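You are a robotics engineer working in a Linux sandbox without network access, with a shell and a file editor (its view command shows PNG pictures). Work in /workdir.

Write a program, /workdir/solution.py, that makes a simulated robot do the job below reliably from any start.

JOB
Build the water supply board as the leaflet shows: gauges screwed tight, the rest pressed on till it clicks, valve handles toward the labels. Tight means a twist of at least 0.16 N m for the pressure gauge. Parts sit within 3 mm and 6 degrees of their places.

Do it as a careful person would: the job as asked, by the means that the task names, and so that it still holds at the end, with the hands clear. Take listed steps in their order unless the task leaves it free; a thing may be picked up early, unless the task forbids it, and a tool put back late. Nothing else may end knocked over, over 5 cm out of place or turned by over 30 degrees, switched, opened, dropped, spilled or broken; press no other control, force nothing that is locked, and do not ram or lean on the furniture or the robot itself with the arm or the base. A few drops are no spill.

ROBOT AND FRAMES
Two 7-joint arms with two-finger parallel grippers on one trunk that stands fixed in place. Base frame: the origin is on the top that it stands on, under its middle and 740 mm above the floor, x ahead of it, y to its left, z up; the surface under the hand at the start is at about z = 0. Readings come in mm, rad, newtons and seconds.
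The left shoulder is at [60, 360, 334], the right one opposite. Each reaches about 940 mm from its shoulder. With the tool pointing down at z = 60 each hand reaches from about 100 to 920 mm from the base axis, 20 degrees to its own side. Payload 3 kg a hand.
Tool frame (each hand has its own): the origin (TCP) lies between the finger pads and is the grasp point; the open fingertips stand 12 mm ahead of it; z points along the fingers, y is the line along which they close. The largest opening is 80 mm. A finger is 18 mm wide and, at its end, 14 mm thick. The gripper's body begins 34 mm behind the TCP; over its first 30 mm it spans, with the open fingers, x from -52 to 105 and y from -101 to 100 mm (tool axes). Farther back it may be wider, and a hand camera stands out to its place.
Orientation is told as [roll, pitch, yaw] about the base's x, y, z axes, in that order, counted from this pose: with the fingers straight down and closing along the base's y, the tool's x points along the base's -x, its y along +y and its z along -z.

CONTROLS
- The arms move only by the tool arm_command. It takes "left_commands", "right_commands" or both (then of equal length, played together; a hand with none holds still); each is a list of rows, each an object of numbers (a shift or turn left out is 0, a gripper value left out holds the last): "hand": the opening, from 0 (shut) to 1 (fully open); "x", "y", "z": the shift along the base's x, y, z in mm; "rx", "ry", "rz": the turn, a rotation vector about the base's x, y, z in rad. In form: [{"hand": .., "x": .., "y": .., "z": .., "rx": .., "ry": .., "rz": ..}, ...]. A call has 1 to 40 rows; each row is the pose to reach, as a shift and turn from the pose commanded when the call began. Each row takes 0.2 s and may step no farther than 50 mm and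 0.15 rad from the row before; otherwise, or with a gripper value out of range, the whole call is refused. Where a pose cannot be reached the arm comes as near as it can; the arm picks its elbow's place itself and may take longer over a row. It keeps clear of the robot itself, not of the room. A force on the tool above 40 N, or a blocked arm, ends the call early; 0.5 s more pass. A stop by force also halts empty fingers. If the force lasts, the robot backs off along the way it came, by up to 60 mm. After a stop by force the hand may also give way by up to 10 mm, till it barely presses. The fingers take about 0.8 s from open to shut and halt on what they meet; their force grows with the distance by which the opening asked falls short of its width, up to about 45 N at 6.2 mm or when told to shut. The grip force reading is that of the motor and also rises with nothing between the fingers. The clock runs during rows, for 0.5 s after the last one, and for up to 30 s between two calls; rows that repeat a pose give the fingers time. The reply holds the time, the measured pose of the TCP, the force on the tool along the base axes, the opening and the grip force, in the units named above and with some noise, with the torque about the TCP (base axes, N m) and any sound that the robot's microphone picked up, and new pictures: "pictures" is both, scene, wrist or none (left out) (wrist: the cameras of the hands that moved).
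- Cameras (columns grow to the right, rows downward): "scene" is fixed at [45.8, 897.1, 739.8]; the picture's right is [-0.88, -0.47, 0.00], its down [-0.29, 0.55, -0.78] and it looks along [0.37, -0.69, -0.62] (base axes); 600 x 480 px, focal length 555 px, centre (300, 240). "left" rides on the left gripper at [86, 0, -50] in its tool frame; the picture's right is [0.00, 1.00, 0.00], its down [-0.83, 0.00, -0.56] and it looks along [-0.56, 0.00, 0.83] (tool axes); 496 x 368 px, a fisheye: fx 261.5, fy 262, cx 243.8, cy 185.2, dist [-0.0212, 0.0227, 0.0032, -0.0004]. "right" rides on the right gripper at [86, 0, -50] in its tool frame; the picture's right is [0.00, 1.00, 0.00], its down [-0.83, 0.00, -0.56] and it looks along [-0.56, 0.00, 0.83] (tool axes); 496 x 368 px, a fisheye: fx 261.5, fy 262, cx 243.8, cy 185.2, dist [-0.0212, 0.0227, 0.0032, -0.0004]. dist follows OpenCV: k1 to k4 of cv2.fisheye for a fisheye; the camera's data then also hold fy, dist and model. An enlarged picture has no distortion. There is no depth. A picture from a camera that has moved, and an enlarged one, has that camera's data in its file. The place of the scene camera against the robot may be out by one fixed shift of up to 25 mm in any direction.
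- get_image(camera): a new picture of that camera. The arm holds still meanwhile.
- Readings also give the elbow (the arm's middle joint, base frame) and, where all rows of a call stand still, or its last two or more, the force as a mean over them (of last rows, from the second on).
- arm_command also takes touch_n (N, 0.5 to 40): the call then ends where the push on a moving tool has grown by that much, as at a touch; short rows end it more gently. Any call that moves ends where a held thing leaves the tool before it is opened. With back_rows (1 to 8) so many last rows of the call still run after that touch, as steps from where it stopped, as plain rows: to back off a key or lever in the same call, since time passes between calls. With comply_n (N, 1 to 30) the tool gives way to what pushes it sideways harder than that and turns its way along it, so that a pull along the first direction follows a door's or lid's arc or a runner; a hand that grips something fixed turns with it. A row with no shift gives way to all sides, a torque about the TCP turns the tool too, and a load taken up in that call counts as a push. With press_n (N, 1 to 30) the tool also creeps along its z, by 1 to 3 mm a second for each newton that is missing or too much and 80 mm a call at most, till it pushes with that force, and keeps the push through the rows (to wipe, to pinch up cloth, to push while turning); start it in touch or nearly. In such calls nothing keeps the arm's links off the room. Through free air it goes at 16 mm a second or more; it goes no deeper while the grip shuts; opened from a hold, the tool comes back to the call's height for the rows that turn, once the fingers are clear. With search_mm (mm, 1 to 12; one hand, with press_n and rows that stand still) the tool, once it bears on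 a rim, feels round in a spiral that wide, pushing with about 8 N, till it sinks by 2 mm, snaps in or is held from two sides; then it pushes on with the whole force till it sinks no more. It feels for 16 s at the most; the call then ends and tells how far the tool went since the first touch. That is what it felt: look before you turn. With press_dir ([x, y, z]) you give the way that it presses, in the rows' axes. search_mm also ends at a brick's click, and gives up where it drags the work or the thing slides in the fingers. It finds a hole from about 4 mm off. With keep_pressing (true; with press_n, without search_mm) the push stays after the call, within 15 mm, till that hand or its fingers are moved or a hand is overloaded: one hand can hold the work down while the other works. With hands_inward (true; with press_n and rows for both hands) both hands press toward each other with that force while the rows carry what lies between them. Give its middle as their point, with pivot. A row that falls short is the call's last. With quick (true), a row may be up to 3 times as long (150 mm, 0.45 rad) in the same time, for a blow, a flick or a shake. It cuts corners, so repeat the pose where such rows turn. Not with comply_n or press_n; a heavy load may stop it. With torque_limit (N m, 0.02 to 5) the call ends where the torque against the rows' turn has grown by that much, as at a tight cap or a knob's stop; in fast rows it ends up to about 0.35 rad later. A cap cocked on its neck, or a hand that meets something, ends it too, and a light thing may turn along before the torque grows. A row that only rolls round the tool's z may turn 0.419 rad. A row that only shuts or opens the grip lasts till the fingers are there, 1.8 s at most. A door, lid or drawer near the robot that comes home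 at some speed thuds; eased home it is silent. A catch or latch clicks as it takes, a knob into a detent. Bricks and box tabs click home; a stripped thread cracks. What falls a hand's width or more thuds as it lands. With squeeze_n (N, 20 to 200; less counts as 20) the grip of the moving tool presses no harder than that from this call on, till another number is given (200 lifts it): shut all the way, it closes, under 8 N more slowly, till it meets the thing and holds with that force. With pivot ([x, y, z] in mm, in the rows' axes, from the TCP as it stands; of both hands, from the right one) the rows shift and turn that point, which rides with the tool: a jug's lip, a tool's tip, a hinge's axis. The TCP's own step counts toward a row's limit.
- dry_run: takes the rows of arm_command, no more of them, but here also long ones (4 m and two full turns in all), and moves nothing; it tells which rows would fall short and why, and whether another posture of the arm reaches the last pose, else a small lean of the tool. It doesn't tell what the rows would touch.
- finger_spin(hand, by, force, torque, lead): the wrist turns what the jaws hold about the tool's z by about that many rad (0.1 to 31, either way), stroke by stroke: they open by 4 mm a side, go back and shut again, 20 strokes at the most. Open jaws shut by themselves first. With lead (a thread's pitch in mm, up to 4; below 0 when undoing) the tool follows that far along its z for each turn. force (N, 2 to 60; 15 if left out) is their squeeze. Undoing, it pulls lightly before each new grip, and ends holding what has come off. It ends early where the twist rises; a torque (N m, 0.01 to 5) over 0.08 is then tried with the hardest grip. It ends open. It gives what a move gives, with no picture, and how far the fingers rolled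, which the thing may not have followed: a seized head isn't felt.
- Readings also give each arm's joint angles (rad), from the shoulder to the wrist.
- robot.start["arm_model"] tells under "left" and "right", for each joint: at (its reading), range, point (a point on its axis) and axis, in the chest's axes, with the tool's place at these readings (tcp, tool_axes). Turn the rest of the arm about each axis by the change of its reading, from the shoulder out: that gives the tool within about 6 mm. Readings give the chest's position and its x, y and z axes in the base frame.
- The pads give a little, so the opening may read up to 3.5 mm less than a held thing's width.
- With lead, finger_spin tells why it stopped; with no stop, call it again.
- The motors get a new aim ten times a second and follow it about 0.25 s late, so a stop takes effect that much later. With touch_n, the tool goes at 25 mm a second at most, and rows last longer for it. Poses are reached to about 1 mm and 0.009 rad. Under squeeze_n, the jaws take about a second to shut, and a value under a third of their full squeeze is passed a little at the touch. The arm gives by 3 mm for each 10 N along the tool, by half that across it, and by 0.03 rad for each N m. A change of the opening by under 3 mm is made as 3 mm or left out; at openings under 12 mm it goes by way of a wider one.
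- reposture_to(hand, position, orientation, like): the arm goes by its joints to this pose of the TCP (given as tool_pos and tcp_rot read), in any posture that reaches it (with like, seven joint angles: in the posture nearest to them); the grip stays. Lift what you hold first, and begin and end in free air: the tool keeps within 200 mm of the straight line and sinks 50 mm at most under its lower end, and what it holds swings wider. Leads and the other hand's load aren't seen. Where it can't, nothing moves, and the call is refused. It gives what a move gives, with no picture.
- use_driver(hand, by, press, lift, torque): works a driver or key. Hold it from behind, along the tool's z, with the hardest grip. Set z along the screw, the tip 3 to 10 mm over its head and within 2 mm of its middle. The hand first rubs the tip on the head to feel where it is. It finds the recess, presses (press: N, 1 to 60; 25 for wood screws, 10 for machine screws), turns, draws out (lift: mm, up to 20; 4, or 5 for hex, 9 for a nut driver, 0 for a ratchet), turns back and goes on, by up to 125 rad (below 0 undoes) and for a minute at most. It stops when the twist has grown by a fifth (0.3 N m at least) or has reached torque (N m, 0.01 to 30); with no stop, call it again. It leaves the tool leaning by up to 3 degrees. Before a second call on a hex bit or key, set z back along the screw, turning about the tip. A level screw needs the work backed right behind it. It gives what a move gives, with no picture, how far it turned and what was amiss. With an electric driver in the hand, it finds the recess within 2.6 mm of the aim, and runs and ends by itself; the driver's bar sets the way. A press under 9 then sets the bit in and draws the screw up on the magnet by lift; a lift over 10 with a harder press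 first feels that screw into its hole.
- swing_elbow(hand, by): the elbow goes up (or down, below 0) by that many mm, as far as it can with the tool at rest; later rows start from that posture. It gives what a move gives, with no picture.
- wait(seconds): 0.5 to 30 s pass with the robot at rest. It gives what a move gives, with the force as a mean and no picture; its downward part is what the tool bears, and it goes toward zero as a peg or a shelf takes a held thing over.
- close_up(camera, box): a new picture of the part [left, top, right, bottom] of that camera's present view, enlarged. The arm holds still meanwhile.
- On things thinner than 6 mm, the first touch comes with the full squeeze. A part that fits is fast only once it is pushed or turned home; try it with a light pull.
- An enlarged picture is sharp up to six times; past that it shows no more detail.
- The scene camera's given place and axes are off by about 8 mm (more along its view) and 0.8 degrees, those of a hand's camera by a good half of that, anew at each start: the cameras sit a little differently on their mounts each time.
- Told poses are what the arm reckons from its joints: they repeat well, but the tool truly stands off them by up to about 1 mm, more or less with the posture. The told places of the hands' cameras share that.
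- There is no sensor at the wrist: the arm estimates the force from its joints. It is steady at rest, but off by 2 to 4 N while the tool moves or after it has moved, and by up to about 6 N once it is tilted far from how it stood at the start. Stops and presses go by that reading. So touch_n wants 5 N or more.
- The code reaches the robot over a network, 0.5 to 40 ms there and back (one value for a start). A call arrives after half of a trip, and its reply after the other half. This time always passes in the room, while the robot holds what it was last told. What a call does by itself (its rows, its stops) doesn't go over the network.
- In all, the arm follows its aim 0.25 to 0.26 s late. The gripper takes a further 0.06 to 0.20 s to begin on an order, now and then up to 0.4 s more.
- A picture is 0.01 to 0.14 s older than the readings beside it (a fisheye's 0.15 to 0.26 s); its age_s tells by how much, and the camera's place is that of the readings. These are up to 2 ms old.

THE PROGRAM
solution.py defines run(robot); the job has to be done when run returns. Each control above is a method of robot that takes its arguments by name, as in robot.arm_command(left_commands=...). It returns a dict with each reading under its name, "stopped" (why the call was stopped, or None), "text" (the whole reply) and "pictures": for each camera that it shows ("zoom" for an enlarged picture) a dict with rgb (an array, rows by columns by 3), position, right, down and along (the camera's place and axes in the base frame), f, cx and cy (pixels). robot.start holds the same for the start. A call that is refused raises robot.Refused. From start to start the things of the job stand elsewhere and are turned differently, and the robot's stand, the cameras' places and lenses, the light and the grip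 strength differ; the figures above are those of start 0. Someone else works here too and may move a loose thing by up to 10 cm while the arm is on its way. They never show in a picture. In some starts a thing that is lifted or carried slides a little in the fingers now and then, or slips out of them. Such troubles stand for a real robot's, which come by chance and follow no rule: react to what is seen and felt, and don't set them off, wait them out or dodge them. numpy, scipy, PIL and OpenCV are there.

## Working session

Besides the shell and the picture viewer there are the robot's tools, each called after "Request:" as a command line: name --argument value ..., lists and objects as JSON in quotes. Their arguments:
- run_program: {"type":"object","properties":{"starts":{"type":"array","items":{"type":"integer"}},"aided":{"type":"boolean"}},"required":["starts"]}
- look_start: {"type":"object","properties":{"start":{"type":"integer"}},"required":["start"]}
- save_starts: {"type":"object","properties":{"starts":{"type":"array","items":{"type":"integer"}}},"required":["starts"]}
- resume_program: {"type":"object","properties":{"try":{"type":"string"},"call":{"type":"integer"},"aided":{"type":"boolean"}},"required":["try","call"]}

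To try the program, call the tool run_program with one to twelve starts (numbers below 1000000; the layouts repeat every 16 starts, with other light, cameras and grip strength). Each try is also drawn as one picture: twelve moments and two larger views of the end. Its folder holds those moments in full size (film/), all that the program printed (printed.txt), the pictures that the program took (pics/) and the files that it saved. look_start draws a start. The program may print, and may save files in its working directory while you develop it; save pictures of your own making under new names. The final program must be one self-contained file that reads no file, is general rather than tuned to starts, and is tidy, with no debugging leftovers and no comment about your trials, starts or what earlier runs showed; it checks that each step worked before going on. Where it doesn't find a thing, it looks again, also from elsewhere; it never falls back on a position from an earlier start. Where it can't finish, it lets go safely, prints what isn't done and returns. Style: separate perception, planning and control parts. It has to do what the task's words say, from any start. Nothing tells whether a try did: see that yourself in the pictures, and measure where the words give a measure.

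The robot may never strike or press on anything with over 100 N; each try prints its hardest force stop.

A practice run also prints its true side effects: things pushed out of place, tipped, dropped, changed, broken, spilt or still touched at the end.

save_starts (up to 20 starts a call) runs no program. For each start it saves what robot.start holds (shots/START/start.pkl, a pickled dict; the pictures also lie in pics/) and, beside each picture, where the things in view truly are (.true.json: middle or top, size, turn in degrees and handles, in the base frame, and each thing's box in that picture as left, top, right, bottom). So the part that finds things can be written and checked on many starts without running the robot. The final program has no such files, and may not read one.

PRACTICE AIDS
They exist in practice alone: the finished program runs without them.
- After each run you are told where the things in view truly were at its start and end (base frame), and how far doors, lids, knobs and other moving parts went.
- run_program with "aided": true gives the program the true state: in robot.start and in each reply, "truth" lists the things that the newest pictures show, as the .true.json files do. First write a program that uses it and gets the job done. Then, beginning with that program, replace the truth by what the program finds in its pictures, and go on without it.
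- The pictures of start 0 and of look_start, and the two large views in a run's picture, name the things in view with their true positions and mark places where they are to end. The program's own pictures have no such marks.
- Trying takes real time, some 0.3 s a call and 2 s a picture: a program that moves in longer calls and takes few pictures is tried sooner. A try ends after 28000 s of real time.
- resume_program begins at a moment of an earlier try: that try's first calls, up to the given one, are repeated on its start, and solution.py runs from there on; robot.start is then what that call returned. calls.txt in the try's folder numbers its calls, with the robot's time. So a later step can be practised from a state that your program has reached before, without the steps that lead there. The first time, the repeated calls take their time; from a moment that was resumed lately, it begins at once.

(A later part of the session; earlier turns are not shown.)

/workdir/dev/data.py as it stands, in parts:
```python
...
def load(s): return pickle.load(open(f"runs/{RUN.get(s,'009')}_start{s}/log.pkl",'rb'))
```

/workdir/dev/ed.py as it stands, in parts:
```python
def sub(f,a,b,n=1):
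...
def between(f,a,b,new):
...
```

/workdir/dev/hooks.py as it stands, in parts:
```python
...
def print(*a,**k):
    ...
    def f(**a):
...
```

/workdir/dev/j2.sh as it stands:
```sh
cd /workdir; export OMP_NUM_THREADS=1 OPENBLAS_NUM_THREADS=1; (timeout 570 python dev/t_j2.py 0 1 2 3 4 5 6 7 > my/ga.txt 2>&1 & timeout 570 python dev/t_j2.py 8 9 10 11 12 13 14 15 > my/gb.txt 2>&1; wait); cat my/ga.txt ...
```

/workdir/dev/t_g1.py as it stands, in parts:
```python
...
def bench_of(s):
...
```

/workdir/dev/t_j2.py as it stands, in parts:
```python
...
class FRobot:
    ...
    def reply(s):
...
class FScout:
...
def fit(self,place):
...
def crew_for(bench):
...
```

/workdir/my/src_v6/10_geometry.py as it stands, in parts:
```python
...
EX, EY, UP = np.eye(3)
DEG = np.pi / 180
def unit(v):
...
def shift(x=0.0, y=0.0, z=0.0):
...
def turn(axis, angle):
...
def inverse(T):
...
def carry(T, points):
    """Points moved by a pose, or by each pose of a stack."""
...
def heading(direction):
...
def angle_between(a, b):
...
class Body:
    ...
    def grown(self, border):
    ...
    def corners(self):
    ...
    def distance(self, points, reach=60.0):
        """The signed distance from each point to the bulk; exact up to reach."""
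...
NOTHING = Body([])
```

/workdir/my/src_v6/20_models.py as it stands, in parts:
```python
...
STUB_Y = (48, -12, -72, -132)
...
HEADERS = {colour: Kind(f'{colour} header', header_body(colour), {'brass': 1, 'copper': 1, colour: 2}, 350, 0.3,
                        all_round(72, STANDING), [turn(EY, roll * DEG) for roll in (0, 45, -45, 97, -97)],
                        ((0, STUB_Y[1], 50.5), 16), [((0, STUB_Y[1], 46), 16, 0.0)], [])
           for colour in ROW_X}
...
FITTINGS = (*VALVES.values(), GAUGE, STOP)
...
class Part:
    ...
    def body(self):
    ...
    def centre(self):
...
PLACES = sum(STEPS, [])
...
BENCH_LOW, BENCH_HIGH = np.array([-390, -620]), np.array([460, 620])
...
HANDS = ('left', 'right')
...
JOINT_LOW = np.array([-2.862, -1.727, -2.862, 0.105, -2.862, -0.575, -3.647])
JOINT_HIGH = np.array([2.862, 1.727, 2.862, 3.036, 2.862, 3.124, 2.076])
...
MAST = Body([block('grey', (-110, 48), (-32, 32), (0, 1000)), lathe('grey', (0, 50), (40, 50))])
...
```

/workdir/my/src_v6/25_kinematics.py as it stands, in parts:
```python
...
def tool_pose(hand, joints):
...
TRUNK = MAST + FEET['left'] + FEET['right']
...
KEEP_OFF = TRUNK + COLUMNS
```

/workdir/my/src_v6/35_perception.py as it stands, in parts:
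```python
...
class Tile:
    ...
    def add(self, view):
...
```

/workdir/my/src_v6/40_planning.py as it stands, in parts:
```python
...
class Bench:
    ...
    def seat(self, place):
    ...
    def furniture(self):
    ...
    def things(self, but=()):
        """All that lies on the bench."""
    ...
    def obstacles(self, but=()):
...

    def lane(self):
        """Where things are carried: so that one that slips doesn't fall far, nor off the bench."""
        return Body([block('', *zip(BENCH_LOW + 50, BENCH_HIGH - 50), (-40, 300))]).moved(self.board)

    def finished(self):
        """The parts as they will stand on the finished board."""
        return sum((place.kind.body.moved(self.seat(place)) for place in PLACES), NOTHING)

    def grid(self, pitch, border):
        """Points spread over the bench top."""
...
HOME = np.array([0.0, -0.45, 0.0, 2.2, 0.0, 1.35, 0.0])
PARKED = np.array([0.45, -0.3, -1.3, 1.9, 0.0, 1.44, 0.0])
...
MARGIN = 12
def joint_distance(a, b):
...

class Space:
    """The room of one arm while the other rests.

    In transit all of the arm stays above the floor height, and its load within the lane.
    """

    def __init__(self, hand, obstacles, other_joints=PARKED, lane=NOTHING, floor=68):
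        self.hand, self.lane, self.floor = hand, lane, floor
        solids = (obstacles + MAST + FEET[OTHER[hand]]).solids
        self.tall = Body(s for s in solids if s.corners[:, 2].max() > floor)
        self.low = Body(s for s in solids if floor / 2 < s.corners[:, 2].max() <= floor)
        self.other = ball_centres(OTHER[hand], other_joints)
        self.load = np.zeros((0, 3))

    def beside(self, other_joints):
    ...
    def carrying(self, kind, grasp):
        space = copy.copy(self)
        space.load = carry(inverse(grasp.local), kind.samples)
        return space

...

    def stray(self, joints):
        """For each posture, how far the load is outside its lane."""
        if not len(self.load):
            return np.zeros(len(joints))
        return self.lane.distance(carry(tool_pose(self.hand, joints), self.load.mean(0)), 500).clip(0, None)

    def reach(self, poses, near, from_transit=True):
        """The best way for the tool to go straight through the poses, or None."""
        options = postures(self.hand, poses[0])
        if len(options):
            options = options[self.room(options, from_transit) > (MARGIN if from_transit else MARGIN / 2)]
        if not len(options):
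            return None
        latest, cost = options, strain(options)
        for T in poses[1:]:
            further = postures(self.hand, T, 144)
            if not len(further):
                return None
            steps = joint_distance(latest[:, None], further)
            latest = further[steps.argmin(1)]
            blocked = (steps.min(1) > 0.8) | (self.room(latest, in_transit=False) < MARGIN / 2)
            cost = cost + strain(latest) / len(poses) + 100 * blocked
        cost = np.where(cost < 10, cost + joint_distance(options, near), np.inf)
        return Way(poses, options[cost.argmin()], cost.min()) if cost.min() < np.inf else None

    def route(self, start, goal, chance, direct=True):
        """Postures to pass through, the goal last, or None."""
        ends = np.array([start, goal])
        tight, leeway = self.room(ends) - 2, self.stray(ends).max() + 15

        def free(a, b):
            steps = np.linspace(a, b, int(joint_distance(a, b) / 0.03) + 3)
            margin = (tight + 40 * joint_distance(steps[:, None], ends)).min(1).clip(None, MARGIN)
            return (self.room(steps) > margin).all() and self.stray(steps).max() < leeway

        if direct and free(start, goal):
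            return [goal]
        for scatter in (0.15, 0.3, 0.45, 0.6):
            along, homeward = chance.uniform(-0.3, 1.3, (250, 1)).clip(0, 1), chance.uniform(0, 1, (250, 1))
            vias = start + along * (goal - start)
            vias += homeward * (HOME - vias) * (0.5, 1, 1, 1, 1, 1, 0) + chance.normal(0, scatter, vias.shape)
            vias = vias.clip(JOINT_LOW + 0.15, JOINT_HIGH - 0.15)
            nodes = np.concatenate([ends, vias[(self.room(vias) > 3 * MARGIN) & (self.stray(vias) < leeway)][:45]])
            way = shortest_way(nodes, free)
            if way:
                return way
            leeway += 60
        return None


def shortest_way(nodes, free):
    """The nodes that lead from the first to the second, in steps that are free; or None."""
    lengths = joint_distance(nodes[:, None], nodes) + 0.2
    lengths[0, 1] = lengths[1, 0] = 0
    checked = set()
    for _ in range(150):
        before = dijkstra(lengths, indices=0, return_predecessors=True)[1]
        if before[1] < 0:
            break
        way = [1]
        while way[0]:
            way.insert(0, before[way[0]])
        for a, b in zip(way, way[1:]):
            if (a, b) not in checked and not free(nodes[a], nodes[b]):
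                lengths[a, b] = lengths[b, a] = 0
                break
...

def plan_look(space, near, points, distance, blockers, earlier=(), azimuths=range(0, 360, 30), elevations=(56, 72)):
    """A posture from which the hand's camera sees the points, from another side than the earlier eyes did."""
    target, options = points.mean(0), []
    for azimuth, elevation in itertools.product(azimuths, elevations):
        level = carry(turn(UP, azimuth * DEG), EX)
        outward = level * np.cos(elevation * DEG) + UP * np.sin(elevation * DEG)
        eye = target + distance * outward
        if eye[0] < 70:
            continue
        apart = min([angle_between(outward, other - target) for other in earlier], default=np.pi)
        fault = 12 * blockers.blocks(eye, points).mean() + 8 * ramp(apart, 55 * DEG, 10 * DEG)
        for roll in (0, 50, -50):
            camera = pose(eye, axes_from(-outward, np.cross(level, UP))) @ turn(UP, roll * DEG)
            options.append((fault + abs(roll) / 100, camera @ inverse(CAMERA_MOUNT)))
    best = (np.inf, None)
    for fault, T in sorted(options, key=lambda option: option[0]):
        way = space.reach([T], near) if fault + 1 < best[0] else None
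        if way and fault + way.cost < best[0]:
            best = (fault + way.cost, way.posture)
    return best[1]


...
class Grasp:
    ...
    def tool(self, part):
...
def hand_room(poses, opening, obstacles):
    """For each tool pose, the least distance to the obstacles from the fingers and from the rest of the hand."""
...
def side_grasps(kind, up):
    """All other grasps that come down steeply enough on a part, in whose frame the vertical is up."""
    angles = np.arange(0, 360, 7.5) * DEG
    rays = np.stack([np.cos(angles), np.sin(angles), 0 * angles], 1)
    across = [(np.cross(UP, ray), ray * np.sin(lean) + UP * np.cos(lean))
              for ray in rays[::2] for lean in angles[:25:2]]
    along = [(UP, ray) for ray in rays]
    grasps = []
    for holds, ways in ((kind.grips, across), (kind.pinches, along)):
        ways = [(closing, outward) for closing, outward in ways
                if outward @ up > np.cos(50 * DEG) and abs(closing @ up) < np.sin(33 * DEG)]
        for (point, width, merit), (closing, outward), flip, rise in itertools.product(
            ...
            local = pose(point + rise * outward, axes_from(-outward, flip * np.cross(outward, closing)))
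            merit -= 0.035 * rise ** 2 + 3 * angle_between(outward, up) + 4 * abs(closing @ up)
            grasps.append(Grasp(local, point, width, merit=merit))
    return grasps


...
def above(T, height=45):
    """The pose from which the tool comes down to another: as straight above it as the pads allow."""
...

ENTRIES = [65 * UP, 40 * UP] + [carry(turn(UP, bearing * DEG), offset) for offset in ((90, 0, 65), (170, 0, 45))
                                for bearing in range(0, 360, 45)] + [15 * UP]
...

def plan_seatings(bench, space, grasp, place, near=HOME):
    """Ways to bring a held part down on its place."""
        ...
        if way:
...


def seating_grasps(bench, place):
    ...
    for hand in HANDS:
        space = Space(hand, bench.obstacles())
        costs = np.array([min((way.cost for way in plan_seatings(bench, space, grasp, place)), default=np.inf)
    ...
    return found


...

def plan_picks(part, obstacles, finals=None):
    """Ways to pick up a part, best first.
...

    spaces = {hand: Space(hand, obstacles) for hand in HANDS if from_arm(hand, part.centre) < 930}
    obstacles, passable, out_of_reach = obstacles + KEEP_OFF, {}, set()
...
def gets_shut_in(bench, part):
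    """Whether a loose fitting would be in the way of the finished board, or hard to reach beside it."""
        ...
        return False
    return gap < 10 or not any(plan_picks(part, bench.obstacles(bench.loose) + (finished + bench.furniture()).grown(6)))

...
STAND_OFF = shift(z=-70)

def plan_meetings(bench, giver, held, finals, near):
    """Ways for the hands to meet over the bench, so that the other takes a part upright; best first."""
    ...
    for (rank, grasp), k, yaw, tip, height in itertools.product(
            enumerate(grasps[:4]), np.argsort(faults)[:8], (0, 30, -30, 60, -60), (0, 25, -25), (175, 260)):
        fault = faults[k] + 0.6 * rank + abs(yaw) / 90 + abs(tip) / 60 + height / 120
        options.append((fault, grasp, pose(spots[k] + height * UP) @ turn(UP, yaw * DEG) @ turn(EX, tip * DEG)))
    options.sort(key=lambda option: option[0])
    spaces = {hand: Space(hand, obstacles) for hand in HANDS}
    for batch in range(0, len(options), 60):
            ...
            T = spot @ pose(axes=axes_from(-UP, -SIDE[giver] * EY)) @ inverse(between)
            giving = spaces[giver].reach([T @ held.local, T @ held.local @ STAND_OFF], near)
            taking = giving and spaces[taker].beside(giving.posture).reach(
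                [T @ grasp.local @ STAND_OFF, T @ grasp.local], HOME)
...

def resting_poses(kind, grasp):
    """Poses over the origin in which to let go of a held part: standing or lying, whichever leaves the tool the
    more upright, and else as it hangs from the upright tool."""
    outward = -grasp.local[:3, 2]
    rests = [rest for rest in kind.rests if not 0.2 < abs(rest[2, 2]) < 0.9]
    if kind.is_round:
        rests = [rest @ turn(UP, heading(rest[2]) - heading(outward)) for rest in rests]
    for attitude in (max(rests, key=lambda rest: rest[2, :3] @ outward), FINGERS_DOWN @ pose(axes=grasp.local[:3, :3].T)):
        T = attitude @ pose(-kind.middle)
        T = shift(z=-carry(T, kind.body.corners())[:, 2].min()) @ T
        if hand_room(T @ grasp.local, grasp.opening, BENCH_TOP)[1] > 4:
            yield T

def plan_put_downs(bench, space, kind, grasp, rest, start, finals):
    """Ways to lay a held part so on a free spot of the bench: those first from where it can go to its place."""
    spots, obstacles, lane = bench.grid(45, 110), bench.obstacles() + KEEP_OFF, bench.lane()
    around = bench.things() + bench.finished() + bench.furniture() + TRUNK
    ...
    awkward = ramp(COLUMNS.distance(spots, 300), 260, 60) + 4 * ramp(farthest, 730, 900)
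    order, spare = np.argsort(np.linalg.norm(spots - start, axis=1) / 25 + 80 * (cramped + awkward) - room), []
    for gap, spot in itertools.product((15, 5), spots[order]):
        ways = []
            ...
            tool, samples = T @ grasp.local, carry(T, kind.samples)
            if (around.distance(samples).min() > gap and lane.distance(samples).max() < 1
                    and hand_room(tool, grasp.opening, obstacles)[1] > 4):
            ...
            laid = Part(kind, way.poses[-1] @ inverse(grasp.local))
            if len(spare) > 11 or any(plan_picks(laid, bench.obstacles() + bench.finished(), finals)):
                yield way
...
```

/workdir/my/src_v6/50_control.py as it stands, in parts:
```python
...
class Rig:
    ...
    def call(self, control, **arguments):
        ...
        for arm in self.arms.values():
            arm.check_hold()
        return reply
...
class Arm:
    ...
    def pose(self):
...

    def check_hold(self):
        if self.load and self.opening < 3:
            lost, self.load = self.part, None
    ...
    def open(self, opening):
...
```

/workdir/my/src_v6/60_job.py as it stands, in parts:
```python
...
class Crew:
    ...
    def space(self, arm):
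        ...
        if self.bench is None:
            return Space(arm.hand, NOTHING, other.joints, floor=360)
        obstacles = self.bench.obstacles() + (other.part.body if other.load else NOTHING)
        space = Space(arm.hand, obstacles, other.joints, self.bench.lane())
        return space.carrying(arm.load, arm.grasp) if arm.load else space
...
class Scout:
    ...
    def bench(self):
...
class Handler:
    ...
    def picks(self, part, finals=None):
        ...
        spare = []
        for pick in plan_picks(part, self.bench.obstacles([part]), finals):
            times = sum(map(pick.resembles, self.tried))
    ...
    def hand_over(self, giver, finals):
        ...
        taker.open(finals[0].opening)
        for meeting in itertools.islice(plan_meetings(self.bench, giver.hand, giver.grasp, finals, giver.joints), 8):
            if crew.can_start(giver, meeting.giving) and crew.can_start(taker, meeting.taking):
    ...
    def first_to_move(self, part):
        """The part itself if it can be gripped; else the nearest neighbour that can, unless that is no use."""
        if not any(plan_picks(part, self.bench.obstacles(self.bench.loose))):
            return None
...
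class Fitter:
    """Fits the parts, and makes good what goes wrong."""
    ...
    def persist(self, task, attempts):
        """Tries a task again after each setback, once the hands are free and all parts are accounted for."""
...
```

```bash
cd /workdir; python - <<'E'
exec(open('/workdir/dev/ed.py').read())
P='40_planning.py'
between(P,'    def lane(self):','    def finished(self):','''    def to_edge(self, points):
        """How far each point is inside the bench's edge."""
        flat = carry(inverse(self.board), points)[..., :2]
        return np.minimum(flat - BENCH_LOW, BENCH_HIGH - flat).min(-1)

    def hazard(self, points):
        """How likely a part that falls from each point is to tumble off the bench, from 0 to about 1."""
        return np.exp(-self.to_edge(points).clip(-30) / (points[..., 2].clip(30) ** 1.5 / 11))

''')
between(P,'class Space:','        solids = (obstacles + MAST','''class Space:
    """The room of one arm while the other rests. In transit all of the arm stays above the floor height."""

    def __init__(self, hand, bench, obstacles, other_joints=PARKED, floor=68):
        self.hand, self.bench, self.floor = hand, bench, floor
''')
sub(P,"""        self.load = np.zeros((0, 3))
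""","""        self.load, self.middle = np.zeros((0, 3)), None
""")
sub(P,"""        space.load = carry(inverse(grasp.local), kind.samples)
""","""        space.load, space.middle = (carry(inverse(grasp.local), points) for points in (kind.samples, kind.middle))
""")
between(P,'    def stray(self, joints):','    def reach(','''    def load_at(self, joints):
        return carry(tool_pose(self.hand, joints), self.middle)

    def lowered(self, joints, ends, along, chance):
        """The postures, changed to hold the load low between the ends, and more or less toward the bench's middle."""
        start, goal = self.load_at(ends)
        targets = start + along * (goal - start)
        targets += chance.uniform(0, 0.6, along.shape) ** 2 * (self.bench.board[:3, 3] - targets)
        targets += chance.normal(0, 50, targets.shape)
        targets[:, 2] = self.floor + 25 + chance.exponential(60, len(targets))
        for _ in range(5):
            at = self.load_at(joints)
            slope = np.stack([self.load_at(joints + 0.01 * step) - at for step in np.eye(7)], -1) / 0.01
            joints = joints + np.einsum('nij,nj->ni', np.linalg.pinv(slope), targets - at).clip(-0.3, 0.3)
        return joints

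    def step_costs(self, nodes):
        """The cost of the step between each two postures: its length, and what a slip on the way would risk."""
        costs = joint_distance(nodes[:, None], nodes) + 0.2
        if self.middle is not None:
            line = self.load_at(np.linspace(nodes[:, None], nodes, 7))
            hazards = self.bench.hazard((line[1:] + line[:-1]) / 2)
            lengths = np.linalg.norm(np.diff(line, axis=0), axis=-1) + 10 * costs
            costs += (hazards * lengths).sum(0) / 15
        return costs

''')
between(P,'    def route(self, start','def plan_look(','''    def route(self, start, goal, chance, direct=True):
        """Postures to pass through, the goal last, or None."""
        ends = np.array([start, goal])
        tight = self.room(ends) - 2

        def free(a, b):
            steps = np.linspace(a, b, int(joint_distance(a, b) / 0.03) + 3)
            margin = (tight + 40 * joint_distance(steps[:, None], ends)).min(1).clip(None, MARGIN)
            return (self.room(steps) > margin).all()

        if direct and self.middle is None and free(start, goal):
            return [goal]
        for scatter in (0.15, 0.3, 0.45, 0.6):
            along, homeward = chance.uniform(-0.3, 1.3, (250, 1)).clip(0, 1), chance.uniform(0, 1, (250, 1))
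            vias = start + along * (goal - start)
            vias += homeward * (HOME - vias) * (0.5, 1, 1, 1, 1, 1, 0) + chance.normal(0, scatter, vias.shape)
            if self.middle is not None:
                low = np.arange(250) % 5 > 0
                vias[low] = self.lowered(vias[low], ends, along[low], chance)
            vias = vias.clip(JOINT_LOW + 0.15, JOINT_HIGH - 0.15)
            nodes = np.concatenate([ends, vias[self.room(vias) > 2 * MARGIN][:45 if self.middle is None else 80]])
            costs = self.step_costs(nodes)
            costs[0, 1] *= direct
            way = shortest_way(nodes, costs, free)
            if way:
                return way
        return None


def shortest_way(nodes, costs, free):
    """The nodes that lead most cheaply from the first to the second, in steps that are free; or None."""
    checked = set()
    for _ in range(200):
        before = dijkstra(costs, indices=0, return_predecessors=True)[1]
        if before[1] < 0:
            break
        way = [1]
        while way[0]:
            way.insert(0, before[way[0]])
        for a, b in zip(way, way[1:]):
            if (a, b) not in checked and not free(nodes[a], nodes[b]):
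                costs[a, b] = costs[b, a] = 0
                break
            checked.add((a, b))
        else:
            return list(nodes[way[1:]])
    return None


''')
between(P,'ENTRIES = [','def plan_seatings(','''ENTRIES = np.array([height * UP for height in (15, 40, 65)]
                   + [carry(turn(UP, bearing * DEG), offset) for offset in ((90, 0, 40), (90, 0, 65), (170, 0, 45))
                      for bearing in range(0, 360, 45)])


def plan_way_down(space, T, opening, obstacles, near=HOME):
    """A clear way down to a tool pose, or None. It starts low and well inside the bench's edge, where the arm can
    swing with the space's load."""
    over = above(T)
    if not space.reach([over, T], near, from_transit=False):
        return None
    faults = space.bench.hazard(carry(over, space.middle) + ENTRIES) + np.linalg.norm(ENTRIES, axis=1) / 2000
    for offset in ENTRIES[np.argsort(faults)]:
        line = np.array([pose(share * offset) @ over for share in np.linspace(1, 0.15, 7)])
        room = np.r_[hand_room(line, opening, obstacles), [obstacles.distance(carry(line, space.load)).min(1)]]
        way = (room > 3 + np.linspace(1, 0, 7) * np.hypot(*offset[:2]) / 40).all() and space.reach([line[0], over, T], near)
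        if way:
            return way
    return None


''')
sub(P,"space = Space(hand, bench.obstacles())","space = Space(hand, bench, bench.obstacles())")
sub(P,"def plan_picks(part, obstacles, finals=None):","def plan_picks(bench, part, obstacles, finals=None):")
sub(P,"Space(hand, obstacles) for hand in HANDS if from_arm","Space(hand, bench, obstacles) for hand in HANDS if from_arm")
sub(P,"    return gap < 10 or not any(plan_picks(part, bench.obstacles(bench.loose) + (finished + bench.furniture()).grown(6)))",
"""    obstacles = bench.obstacles(bench.loose) + (finished + bench.furniture()).grown(6)
    return gap < 10 or not any(plan_picks(bench, part, obstacles))""")
sub(P,"spaces = {hand: Space(hand, obstacles) for hand in HANDS}","spaces = {hand: Space(hand, bench, obstacles) for hand in HANDS}")
sub(P,"""(0, 25, -25), (175, 260)):
        fault = faults[k] + 0.6 * rank + abs(yaw) / 90 + abs(tip) / 60 + height / 120
        options.append((fault, grasp, pose(spots[k] + height * UP) @ turn(UP, yaw * DEG) @ turn(EX, tip * DEG)))
""","""(0, 25, -25), (120, 160, 240)):
        spot = spots[k] + height * UP
        fault = faults[k] + 0.6 * rank + abs(yaw) / 90 + abs(tip) / 60 + 10 * bench.hazard(spot)
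        options.append((fault, grasp, pose(spot) @ turn(UP, yaw * DEG) @ turn(EX, tip * DEG)))
""")
sub(P,"""            giving = spaces[giver].reach([T @ held.local, T @ held.local @ STAND_OFF], near)
""","""            giving = (hand_room(T @ grasp.local, grasp.opening, obstacles).min() > MARGIN
                      and spaces[giver].reach([T @ held.local, T @ held.local @ STAND_OFF], near))
""")
sub(P,"""    spaces = {hand: Space(hand, bench, obstacles) for hand in HANDS}
    for batch""","""    spaces = {hand: Space(hand, bench, obstacles) for hand in HANDS}
    spaces[giver] = spaces[giver].carrying(kind, held)
    for batch""")
sub(P,"def plan_meetings(bench, giver, held, finals, near):","def plan_meetings(bench, giver, kind, held, finals, near):")
sub(P,"    spots, obstacles, lane = bench.grid(45, 110), bench.obstacles() + KEEP_OFF, bench.lane()","    spots, obstacles = bench.grid(45, 110), bench.obstacles() + KEEP_OFF")
sub(P,"""    order, spare = np.argsort(np.linalg.norm(spots - start, axis=1) / 25 + 80 * (cramped + awkward) - room), []
    for gap, spot in itertools.product((15, 5), spots[order]):""","""    faults = np.linalg.norm(spots - start, axis=1) / 20 + 80 * (cramped + awkward) + 300 * bench.hazard(spots + 100 * UP)
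    spare = []
    for gap, spot in itertools.product((15, 5), spots[np.argsort(faults - room)]):""")
sub(P,"lane.distance(samples).max() < 1","bench.to_edge(samples).min() > 50")
sub(P,"any(plan_picks(laid, ","any(plan_picks(bench, laid, ")
between(P,'def resting_poses(','        T = attitude @ pose(-kind.middle)','''def resting_poses(kind, grasp):
    """Poses over the origin in which to let go of a held part: standing or lying, whichever leaves the tool the
    more upright, and else leaning more and more toward how it hangs from the upright tool."""
    outward = -grasp.local[:3, 2]
    rests = [rest for rest in kind.rests if not 0.2 < abs(rest[2, 2]) < 0.9]
    if kind.is_round:
        rests = [rest @ turn(UP, heading(rest[2]) - heading(outward)) for rest in rests]
    rest = max(rests, key=lambda rest: rest[2, :3] @ outward)
    lean = carry(rest, outward)
    for share in (0, 0.2, 0.4, 1):
        attitude = turn(unit(np.cross(lean, UP)), share * angle_between(lean, UP)) @ rest
''')
sub(P,"""            merit -= 0.035 * rise ** 2 + 3 * angle_between(outward, up) + 4 * abs(closing @ up)
""","""            merit -= 0.035 * rise ** 2 + 3 * angle_between(outward, up) + 4 * abs(closing @ up)
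            merit -= 15 * (kind not in FITTINGS and outward[2] < np.cos(50 * DEG))
""")
sub(P,'''    """All other grasps that come down steeply enough on a part, in whose frame the vertical is up."""''','''    """All other grasps that come down steeply enough on a part, in whose frame the vertical is up.

    For a header those are far the best by which it can be set upright.
    """''')
sub('20_models.py',"(0, 45, -45, 97, -97)","(0, 45, -45, 91, -91)")
sub('20_models.py',"[((0, STUB_Y[1], 46), 16, 0.0)]","[((0, STUB_Y[1], 50.5), 16, 0.0)]")
J='60_job.py'
sub(J,"Space(arm.hand, NOTHING, other.joints, floor=360)","Space(arm.hand, None, NOTHING, other.joints, floor=360)")
sub(J,"Space(arm.hand, obstacles, other.joints, self.bench.lane())","Space(arm.hand, self.bench, obstacles, other.joints)")
sub(J,"plan_picks(part, self.bench.obstacles([part]), finals)","plan_picks(self.bench, part, self.bench.obstacles([part]), finals)")
sub(J,"plan_picks(part, self.bench.obstacles(self.bench.loose))","plan_picks(self.bench, part, self.bench.obstacles(self.bench.loose))")
sub(J,"""        for meeting in itertools.islice(plan_meetings(self.bench, giver.hand, giver.grasp, finals, giver.joints), 8):""","""        meetings = plan_meetings(self.bench, giver.hand, giver.load, giver.grasp, finals, giver.joints)
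        for meeting in itertools.islice(meetings, 8):""")
C='50_control.py'
sub(C,"            arm.check_hold()","            arm.check_hold(str(reply.get('stopped')))")
sub(C,"""    def check_hold(self):
        if self.load and self.opening < 3:""","""    def check_hold(self, stopped):
        if self.load and (self.opening < 3 or f'({self.hand} hand): the held thing left' in stopped):""")
E
bash dev/j2.sh
```

```text
0 done 12 t 48 puts 3 calls 378 risk 248 len 11.6m | lift line:15/z70/116 meet swing:88/z132/173 put line:4/z68/103 put swing:16/z111/143 seat line:10/z156/192 seat swing:115/z145/220
1 done 12 t 60 puts 3 calls 376 risk 235 len 11.0m | lift line:16/z75/143 meet swing:57/z131/180 put line:6/z79/127 put swing:22/z121/158 seat line:6/z146/164 seat swing:128/z146/184
2 done 12 t 93 puts 3 calls 409 risk 292 len 11.8m | lift line:8/z70/117 meet swing:52/z128/231 put line:1/z68/113 put swing:36/z128/178 seat line:15/z162/192 seat swing:181/z154/229
3 done 12 t 30 puts 1 calls 351 risk 210 len 8.3m | lift line:8/z70/117 meet swing:21/z113/155 put line:2/z71/103 put swing:5/z110/115 seat line:6/z146/164 seat swing:169/z149/207
4 done 12 t 40 puts 1 calls 372 risk 257 len 9.9m | lift line:10/z72/123 meet swing:66/z130/249 put line:0/z53/90 put swing:20/z135/161 seat line:6/z146/164 seat swing:156/z150/210
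5 done 12 t 55 puts 2 calls 389 risk 312 len 14.0m | lift line:24/z73/117 meet swing:165/z132/179 put line:1/z66/103 put swing:15/z113/133 seat line:6/z146/164 seat swing:100/z140/173
6 done 12 t 63 puts 1 calls 348 risk 315 len 9.9m | lift line:12/z70/117 meet swing:44/z122/170 put line:0/z51/91 put swing:6/z103/105 seat line:6/z146/164 seat swing:247/z163/303
7 done 12 t 80 puts 4 calls 410 risk 373 len 12.9m | lift line:12/z69/116 meet swing:61/z122/167 put line:1/z56/95 put swing:50/z132/177 seat line:6/z146/164 seat swing:244/z155/239
8 done 12 t 70 puts 4 calls 402 risk 253 len 12.3m | lift line:9/z69/122 meet swing:88/z131/174 put line:2/z60/103 put swing:23/z112/151 seat line:6/z146/164 seat swing:126/z147/209
9 done 12 t 107 puts 5 calls 448 risk 373 len 13.6m | lift line:15/z70/118 meet swing:131/z156/423 put line:3/z63/105 put swing:39/z121/154 seat line:6/z146/164 seat swing:178/z151/261
10 done 12 t 62 puts 3 calls 404 risk 237 len 11.4m | lift line:12/z72/117 meet swing:37/z124/156 put line:2/z65/103 put swing:19/z114/157 seat line:15/z162/192 seat swing:154/z150/208
11 done 12 t 50 puts 4 calls 416 risk 278 len 12.7m | lift line:15/z69/117 meet swing:123/z130/177 put line:4/z67/103 put swing:20/z114/156 seat line:6/z146/164 seat swing:110/z142/192
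12 done 12 t 46 puts 2 calls 387 risk 254 len 12.5m | lift line:12/z72/117 meet swing:105/z126/181 put line:1/z72/118 put swing:17/z127/163 seat line:6/z146/164 seat swing:113/z143/187
13 done 12 t 45 puts 2 calls 395 risk 264 len 9.3m | lift line:9/z72/117 meet swing:41/z126/236 put line:3/z77/113 put swing:16/z125/147 seat line:6/z146/164 seat swing:189/z157/240
14 done 12 t 53 puts 3 calls 371 risk 204 len 9.4m | lift line:11/z70/117 meet swing:19/z113/153 put line:2/z65/103 put swing:9/z102/112 seat line:6/z146/164 seat swing:157/z146/206
15 done 12 t 48 puts 1 calls 364 risk 259 len 9.6m | lift line:16/z72/117 meet swing:48/z129/161 put line:0/z54/90 put swing:23/z147/180 seat line:6/z146/164 seat swing:167/z153/253
```

```bash
cd /workdir; cat > dev/t_j3.py <<'E'
# a header that has fallen on its side
import sys; A=sys.argv[1:]; sys.argv=sys.argv[:1]
exec(open('/workdir/dev/t_j2.py').read())
rng=np.random.default_rng(int(A[0]))
for n in range(14):
    s=int(rng.integers(16)); bench=bench_of(s); kind=HEADERS['red']; PUTS.clear(); T0=time.process_time()
    bench.loose=[p for p in bench.loose if p.kind in FITTINGS and not gets_shut_in(bench,p)]; bench.fitted={PLACES[0]:Part(PLACES[0].kind,bench.seat(PLACES[0]))}
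    while True:
        roll=rng.choice([90,-90,45,-45,97]); R=turn(UP,rng.uniform(0,6.3))@turn(EY,roll*DEG)@pose(-kind.middle)
        T=bench.board@shift(rng.uniform(-150,250),rng.uniform(-550,-250),-carry(R,kind.body.corners())[:,2].min())@R; p=Part(kind,T); S=carry(T,kind.samples)
        if (bench.things()+bench.furniture()+TRUNK).distance(S).min()>2 and bench.to_edge(S).min()>0: break
    bench.loose.append(p); f=Fitter(crew_for(bench),FScout()); f.persist(lambda:f.fit(PLACES[1]),2)
    print(s,roll,p.centre.round(),'done',len(f.done),PUTS,round(time.process_time()-T0),flush=True)
E
export OMP_NUM_THREADS=1 OPENBLAS_NUM_THREADS=1; (timeout 570 python dev/t_j3.py 0 > my/a.txt 2>&1 & timeout 570 python dev/t_j3.py 1 > my/b.txt 2>&1; wait); cat my/a.txt my/b.txt | sed 's/red header//g' | cut -c1-200
```

```text
13 -45 [ 197. -650.   26.] done 1 [] 4
2 97 [ 373. -486.   13.] done 1 ['[405, -532]t18'] 75
Setback: no seating.
10 97 [ 345. -615.   12.] done 1 ['[404, -532]t18', '[404, -532]t0'] 38
7 45 [ 229. -354.   27.] done 1 [] 4
8 97 [ 440. -298.   13.] done 1 ['[410, -287]t18'] 6
15 -45 [ 468. -448.   27.] done 1 [] 16
6 -90 [ 409. -558.   14.] done 1 ['[410, -438]t0'] 12
11 45 [ 335. -288.   26.] done 1 [] 4
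4 45 [ 528. -639.   26.] done 1 [] 2
12 90 [ 258. -172.   14.] done 1 ['[408, -238]t18'] 24
0 45 [ 379. -427.   27.] done 1 [] 2
7 97 [ 559. -417.   13.] done 1 ['[410, -338]t18'] 17
9 97 [ 509. -510.   12.] done 1 ['[410, -436]t18'] 6
5 -90 [ 549. -375.   14.] done 1 ['[410, -238]t0'] 14
7 -90 [ 511. -433.   15.] done 1 ['[410, -338]t0'] 23
4 -45 [ 479. -494.   26.] done 1 [] 9
8 -90 [ 341. -444.   14.] done 1 ['[410, -287]t0'] 6
8 90 [ 470. -342.   14.] done 1 ['[410, -287]t0'] 20
15 97 [ 567. -451.   13.] done 1 ['[410, -388]t18'] 7
4 -90 [ 489. -472.   13.] done 1 ['[408, -438]t18'] 5
1 -45 [ 390. -516.   26.] done 1 [] 7
14 -90 [ 520. -477.   14.] done 1 ['[409, -437]t18'] 6
0 97 [ 383. -402.   13.] done 1 ['[410, -338]t18'] 6
4 97 [ 506. -451.   12.] done 1 ['[543, -527]t90', '[408, -438]t0'] 10
12 -45 [ 499. -398.   27.] done 1 [] 13
12 97 [ 512. -371.   13.] done 1 ['[408, -238]t18'] 5
10 90 [ 436. -642.   14.] done 1 ['[404, -532]t0'] 17
10 97 [ 256. -497.   12.] done 1 ['[359, -577]t90', '[404, -532]t0'] 22
```

```bash
cd /workdir; ls; ls runs | tail -5; wc -l src/*.py; cat dev/mk.sh; ls my | head -50
```

```text
__pycache__
dev
log.txt
my
pics
runs
shots
solution.py
src
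start0
032_start40
032_start42
032_start44
032_start45
032_start46
    14 src/00_head.py
   178 src/10_geometry.py
   233 src/20_models.py
    87 src/25_kinematics.py
   258 src/30_vision.py
   352 src/35_perception.py
   584 src/40_planning.py
   243 src/50_control.py
   547 src/60_job.py
  2496 total
#!/bin/bash
cd /workdir; cat src/*.py dev/hooks.py "$@" > solution.py; python -m py_compile solution.py && wc -l solution.py
R.pkl
a.txt
b.txt
board0.pkl
board1.pkl
board10.pkl
board11.pkl
board12.pkl
board13.pkl
board14.pkl
board15.pkl
board2.pkl
board3.pkl
board4.pkl
board5.pkl
board6.pkl
board7.pkl
board8.pkl
board9.pkl
brd.png
c1.png
cal.pkl
cal16.pkl
cal2.py
ga.txt
gb.txt
held_030_start0.pkl
held_030_start12.pkl
held_030_start8.pkl
inv0.pkl
inv1.pkl
inv10.pkl
inv11.pkl
inv12.pkl
inv13.pkl
inv14.pkl
inv15.pkl
inv2.pkl
inv3.pkl
inv4.pkl
inv5.pkl
inv6.pkl
inv7.pkl
inv8.pkl
inv9.pkl
leaf.png
m0.png
m1.png
m2.png
m3.png
```

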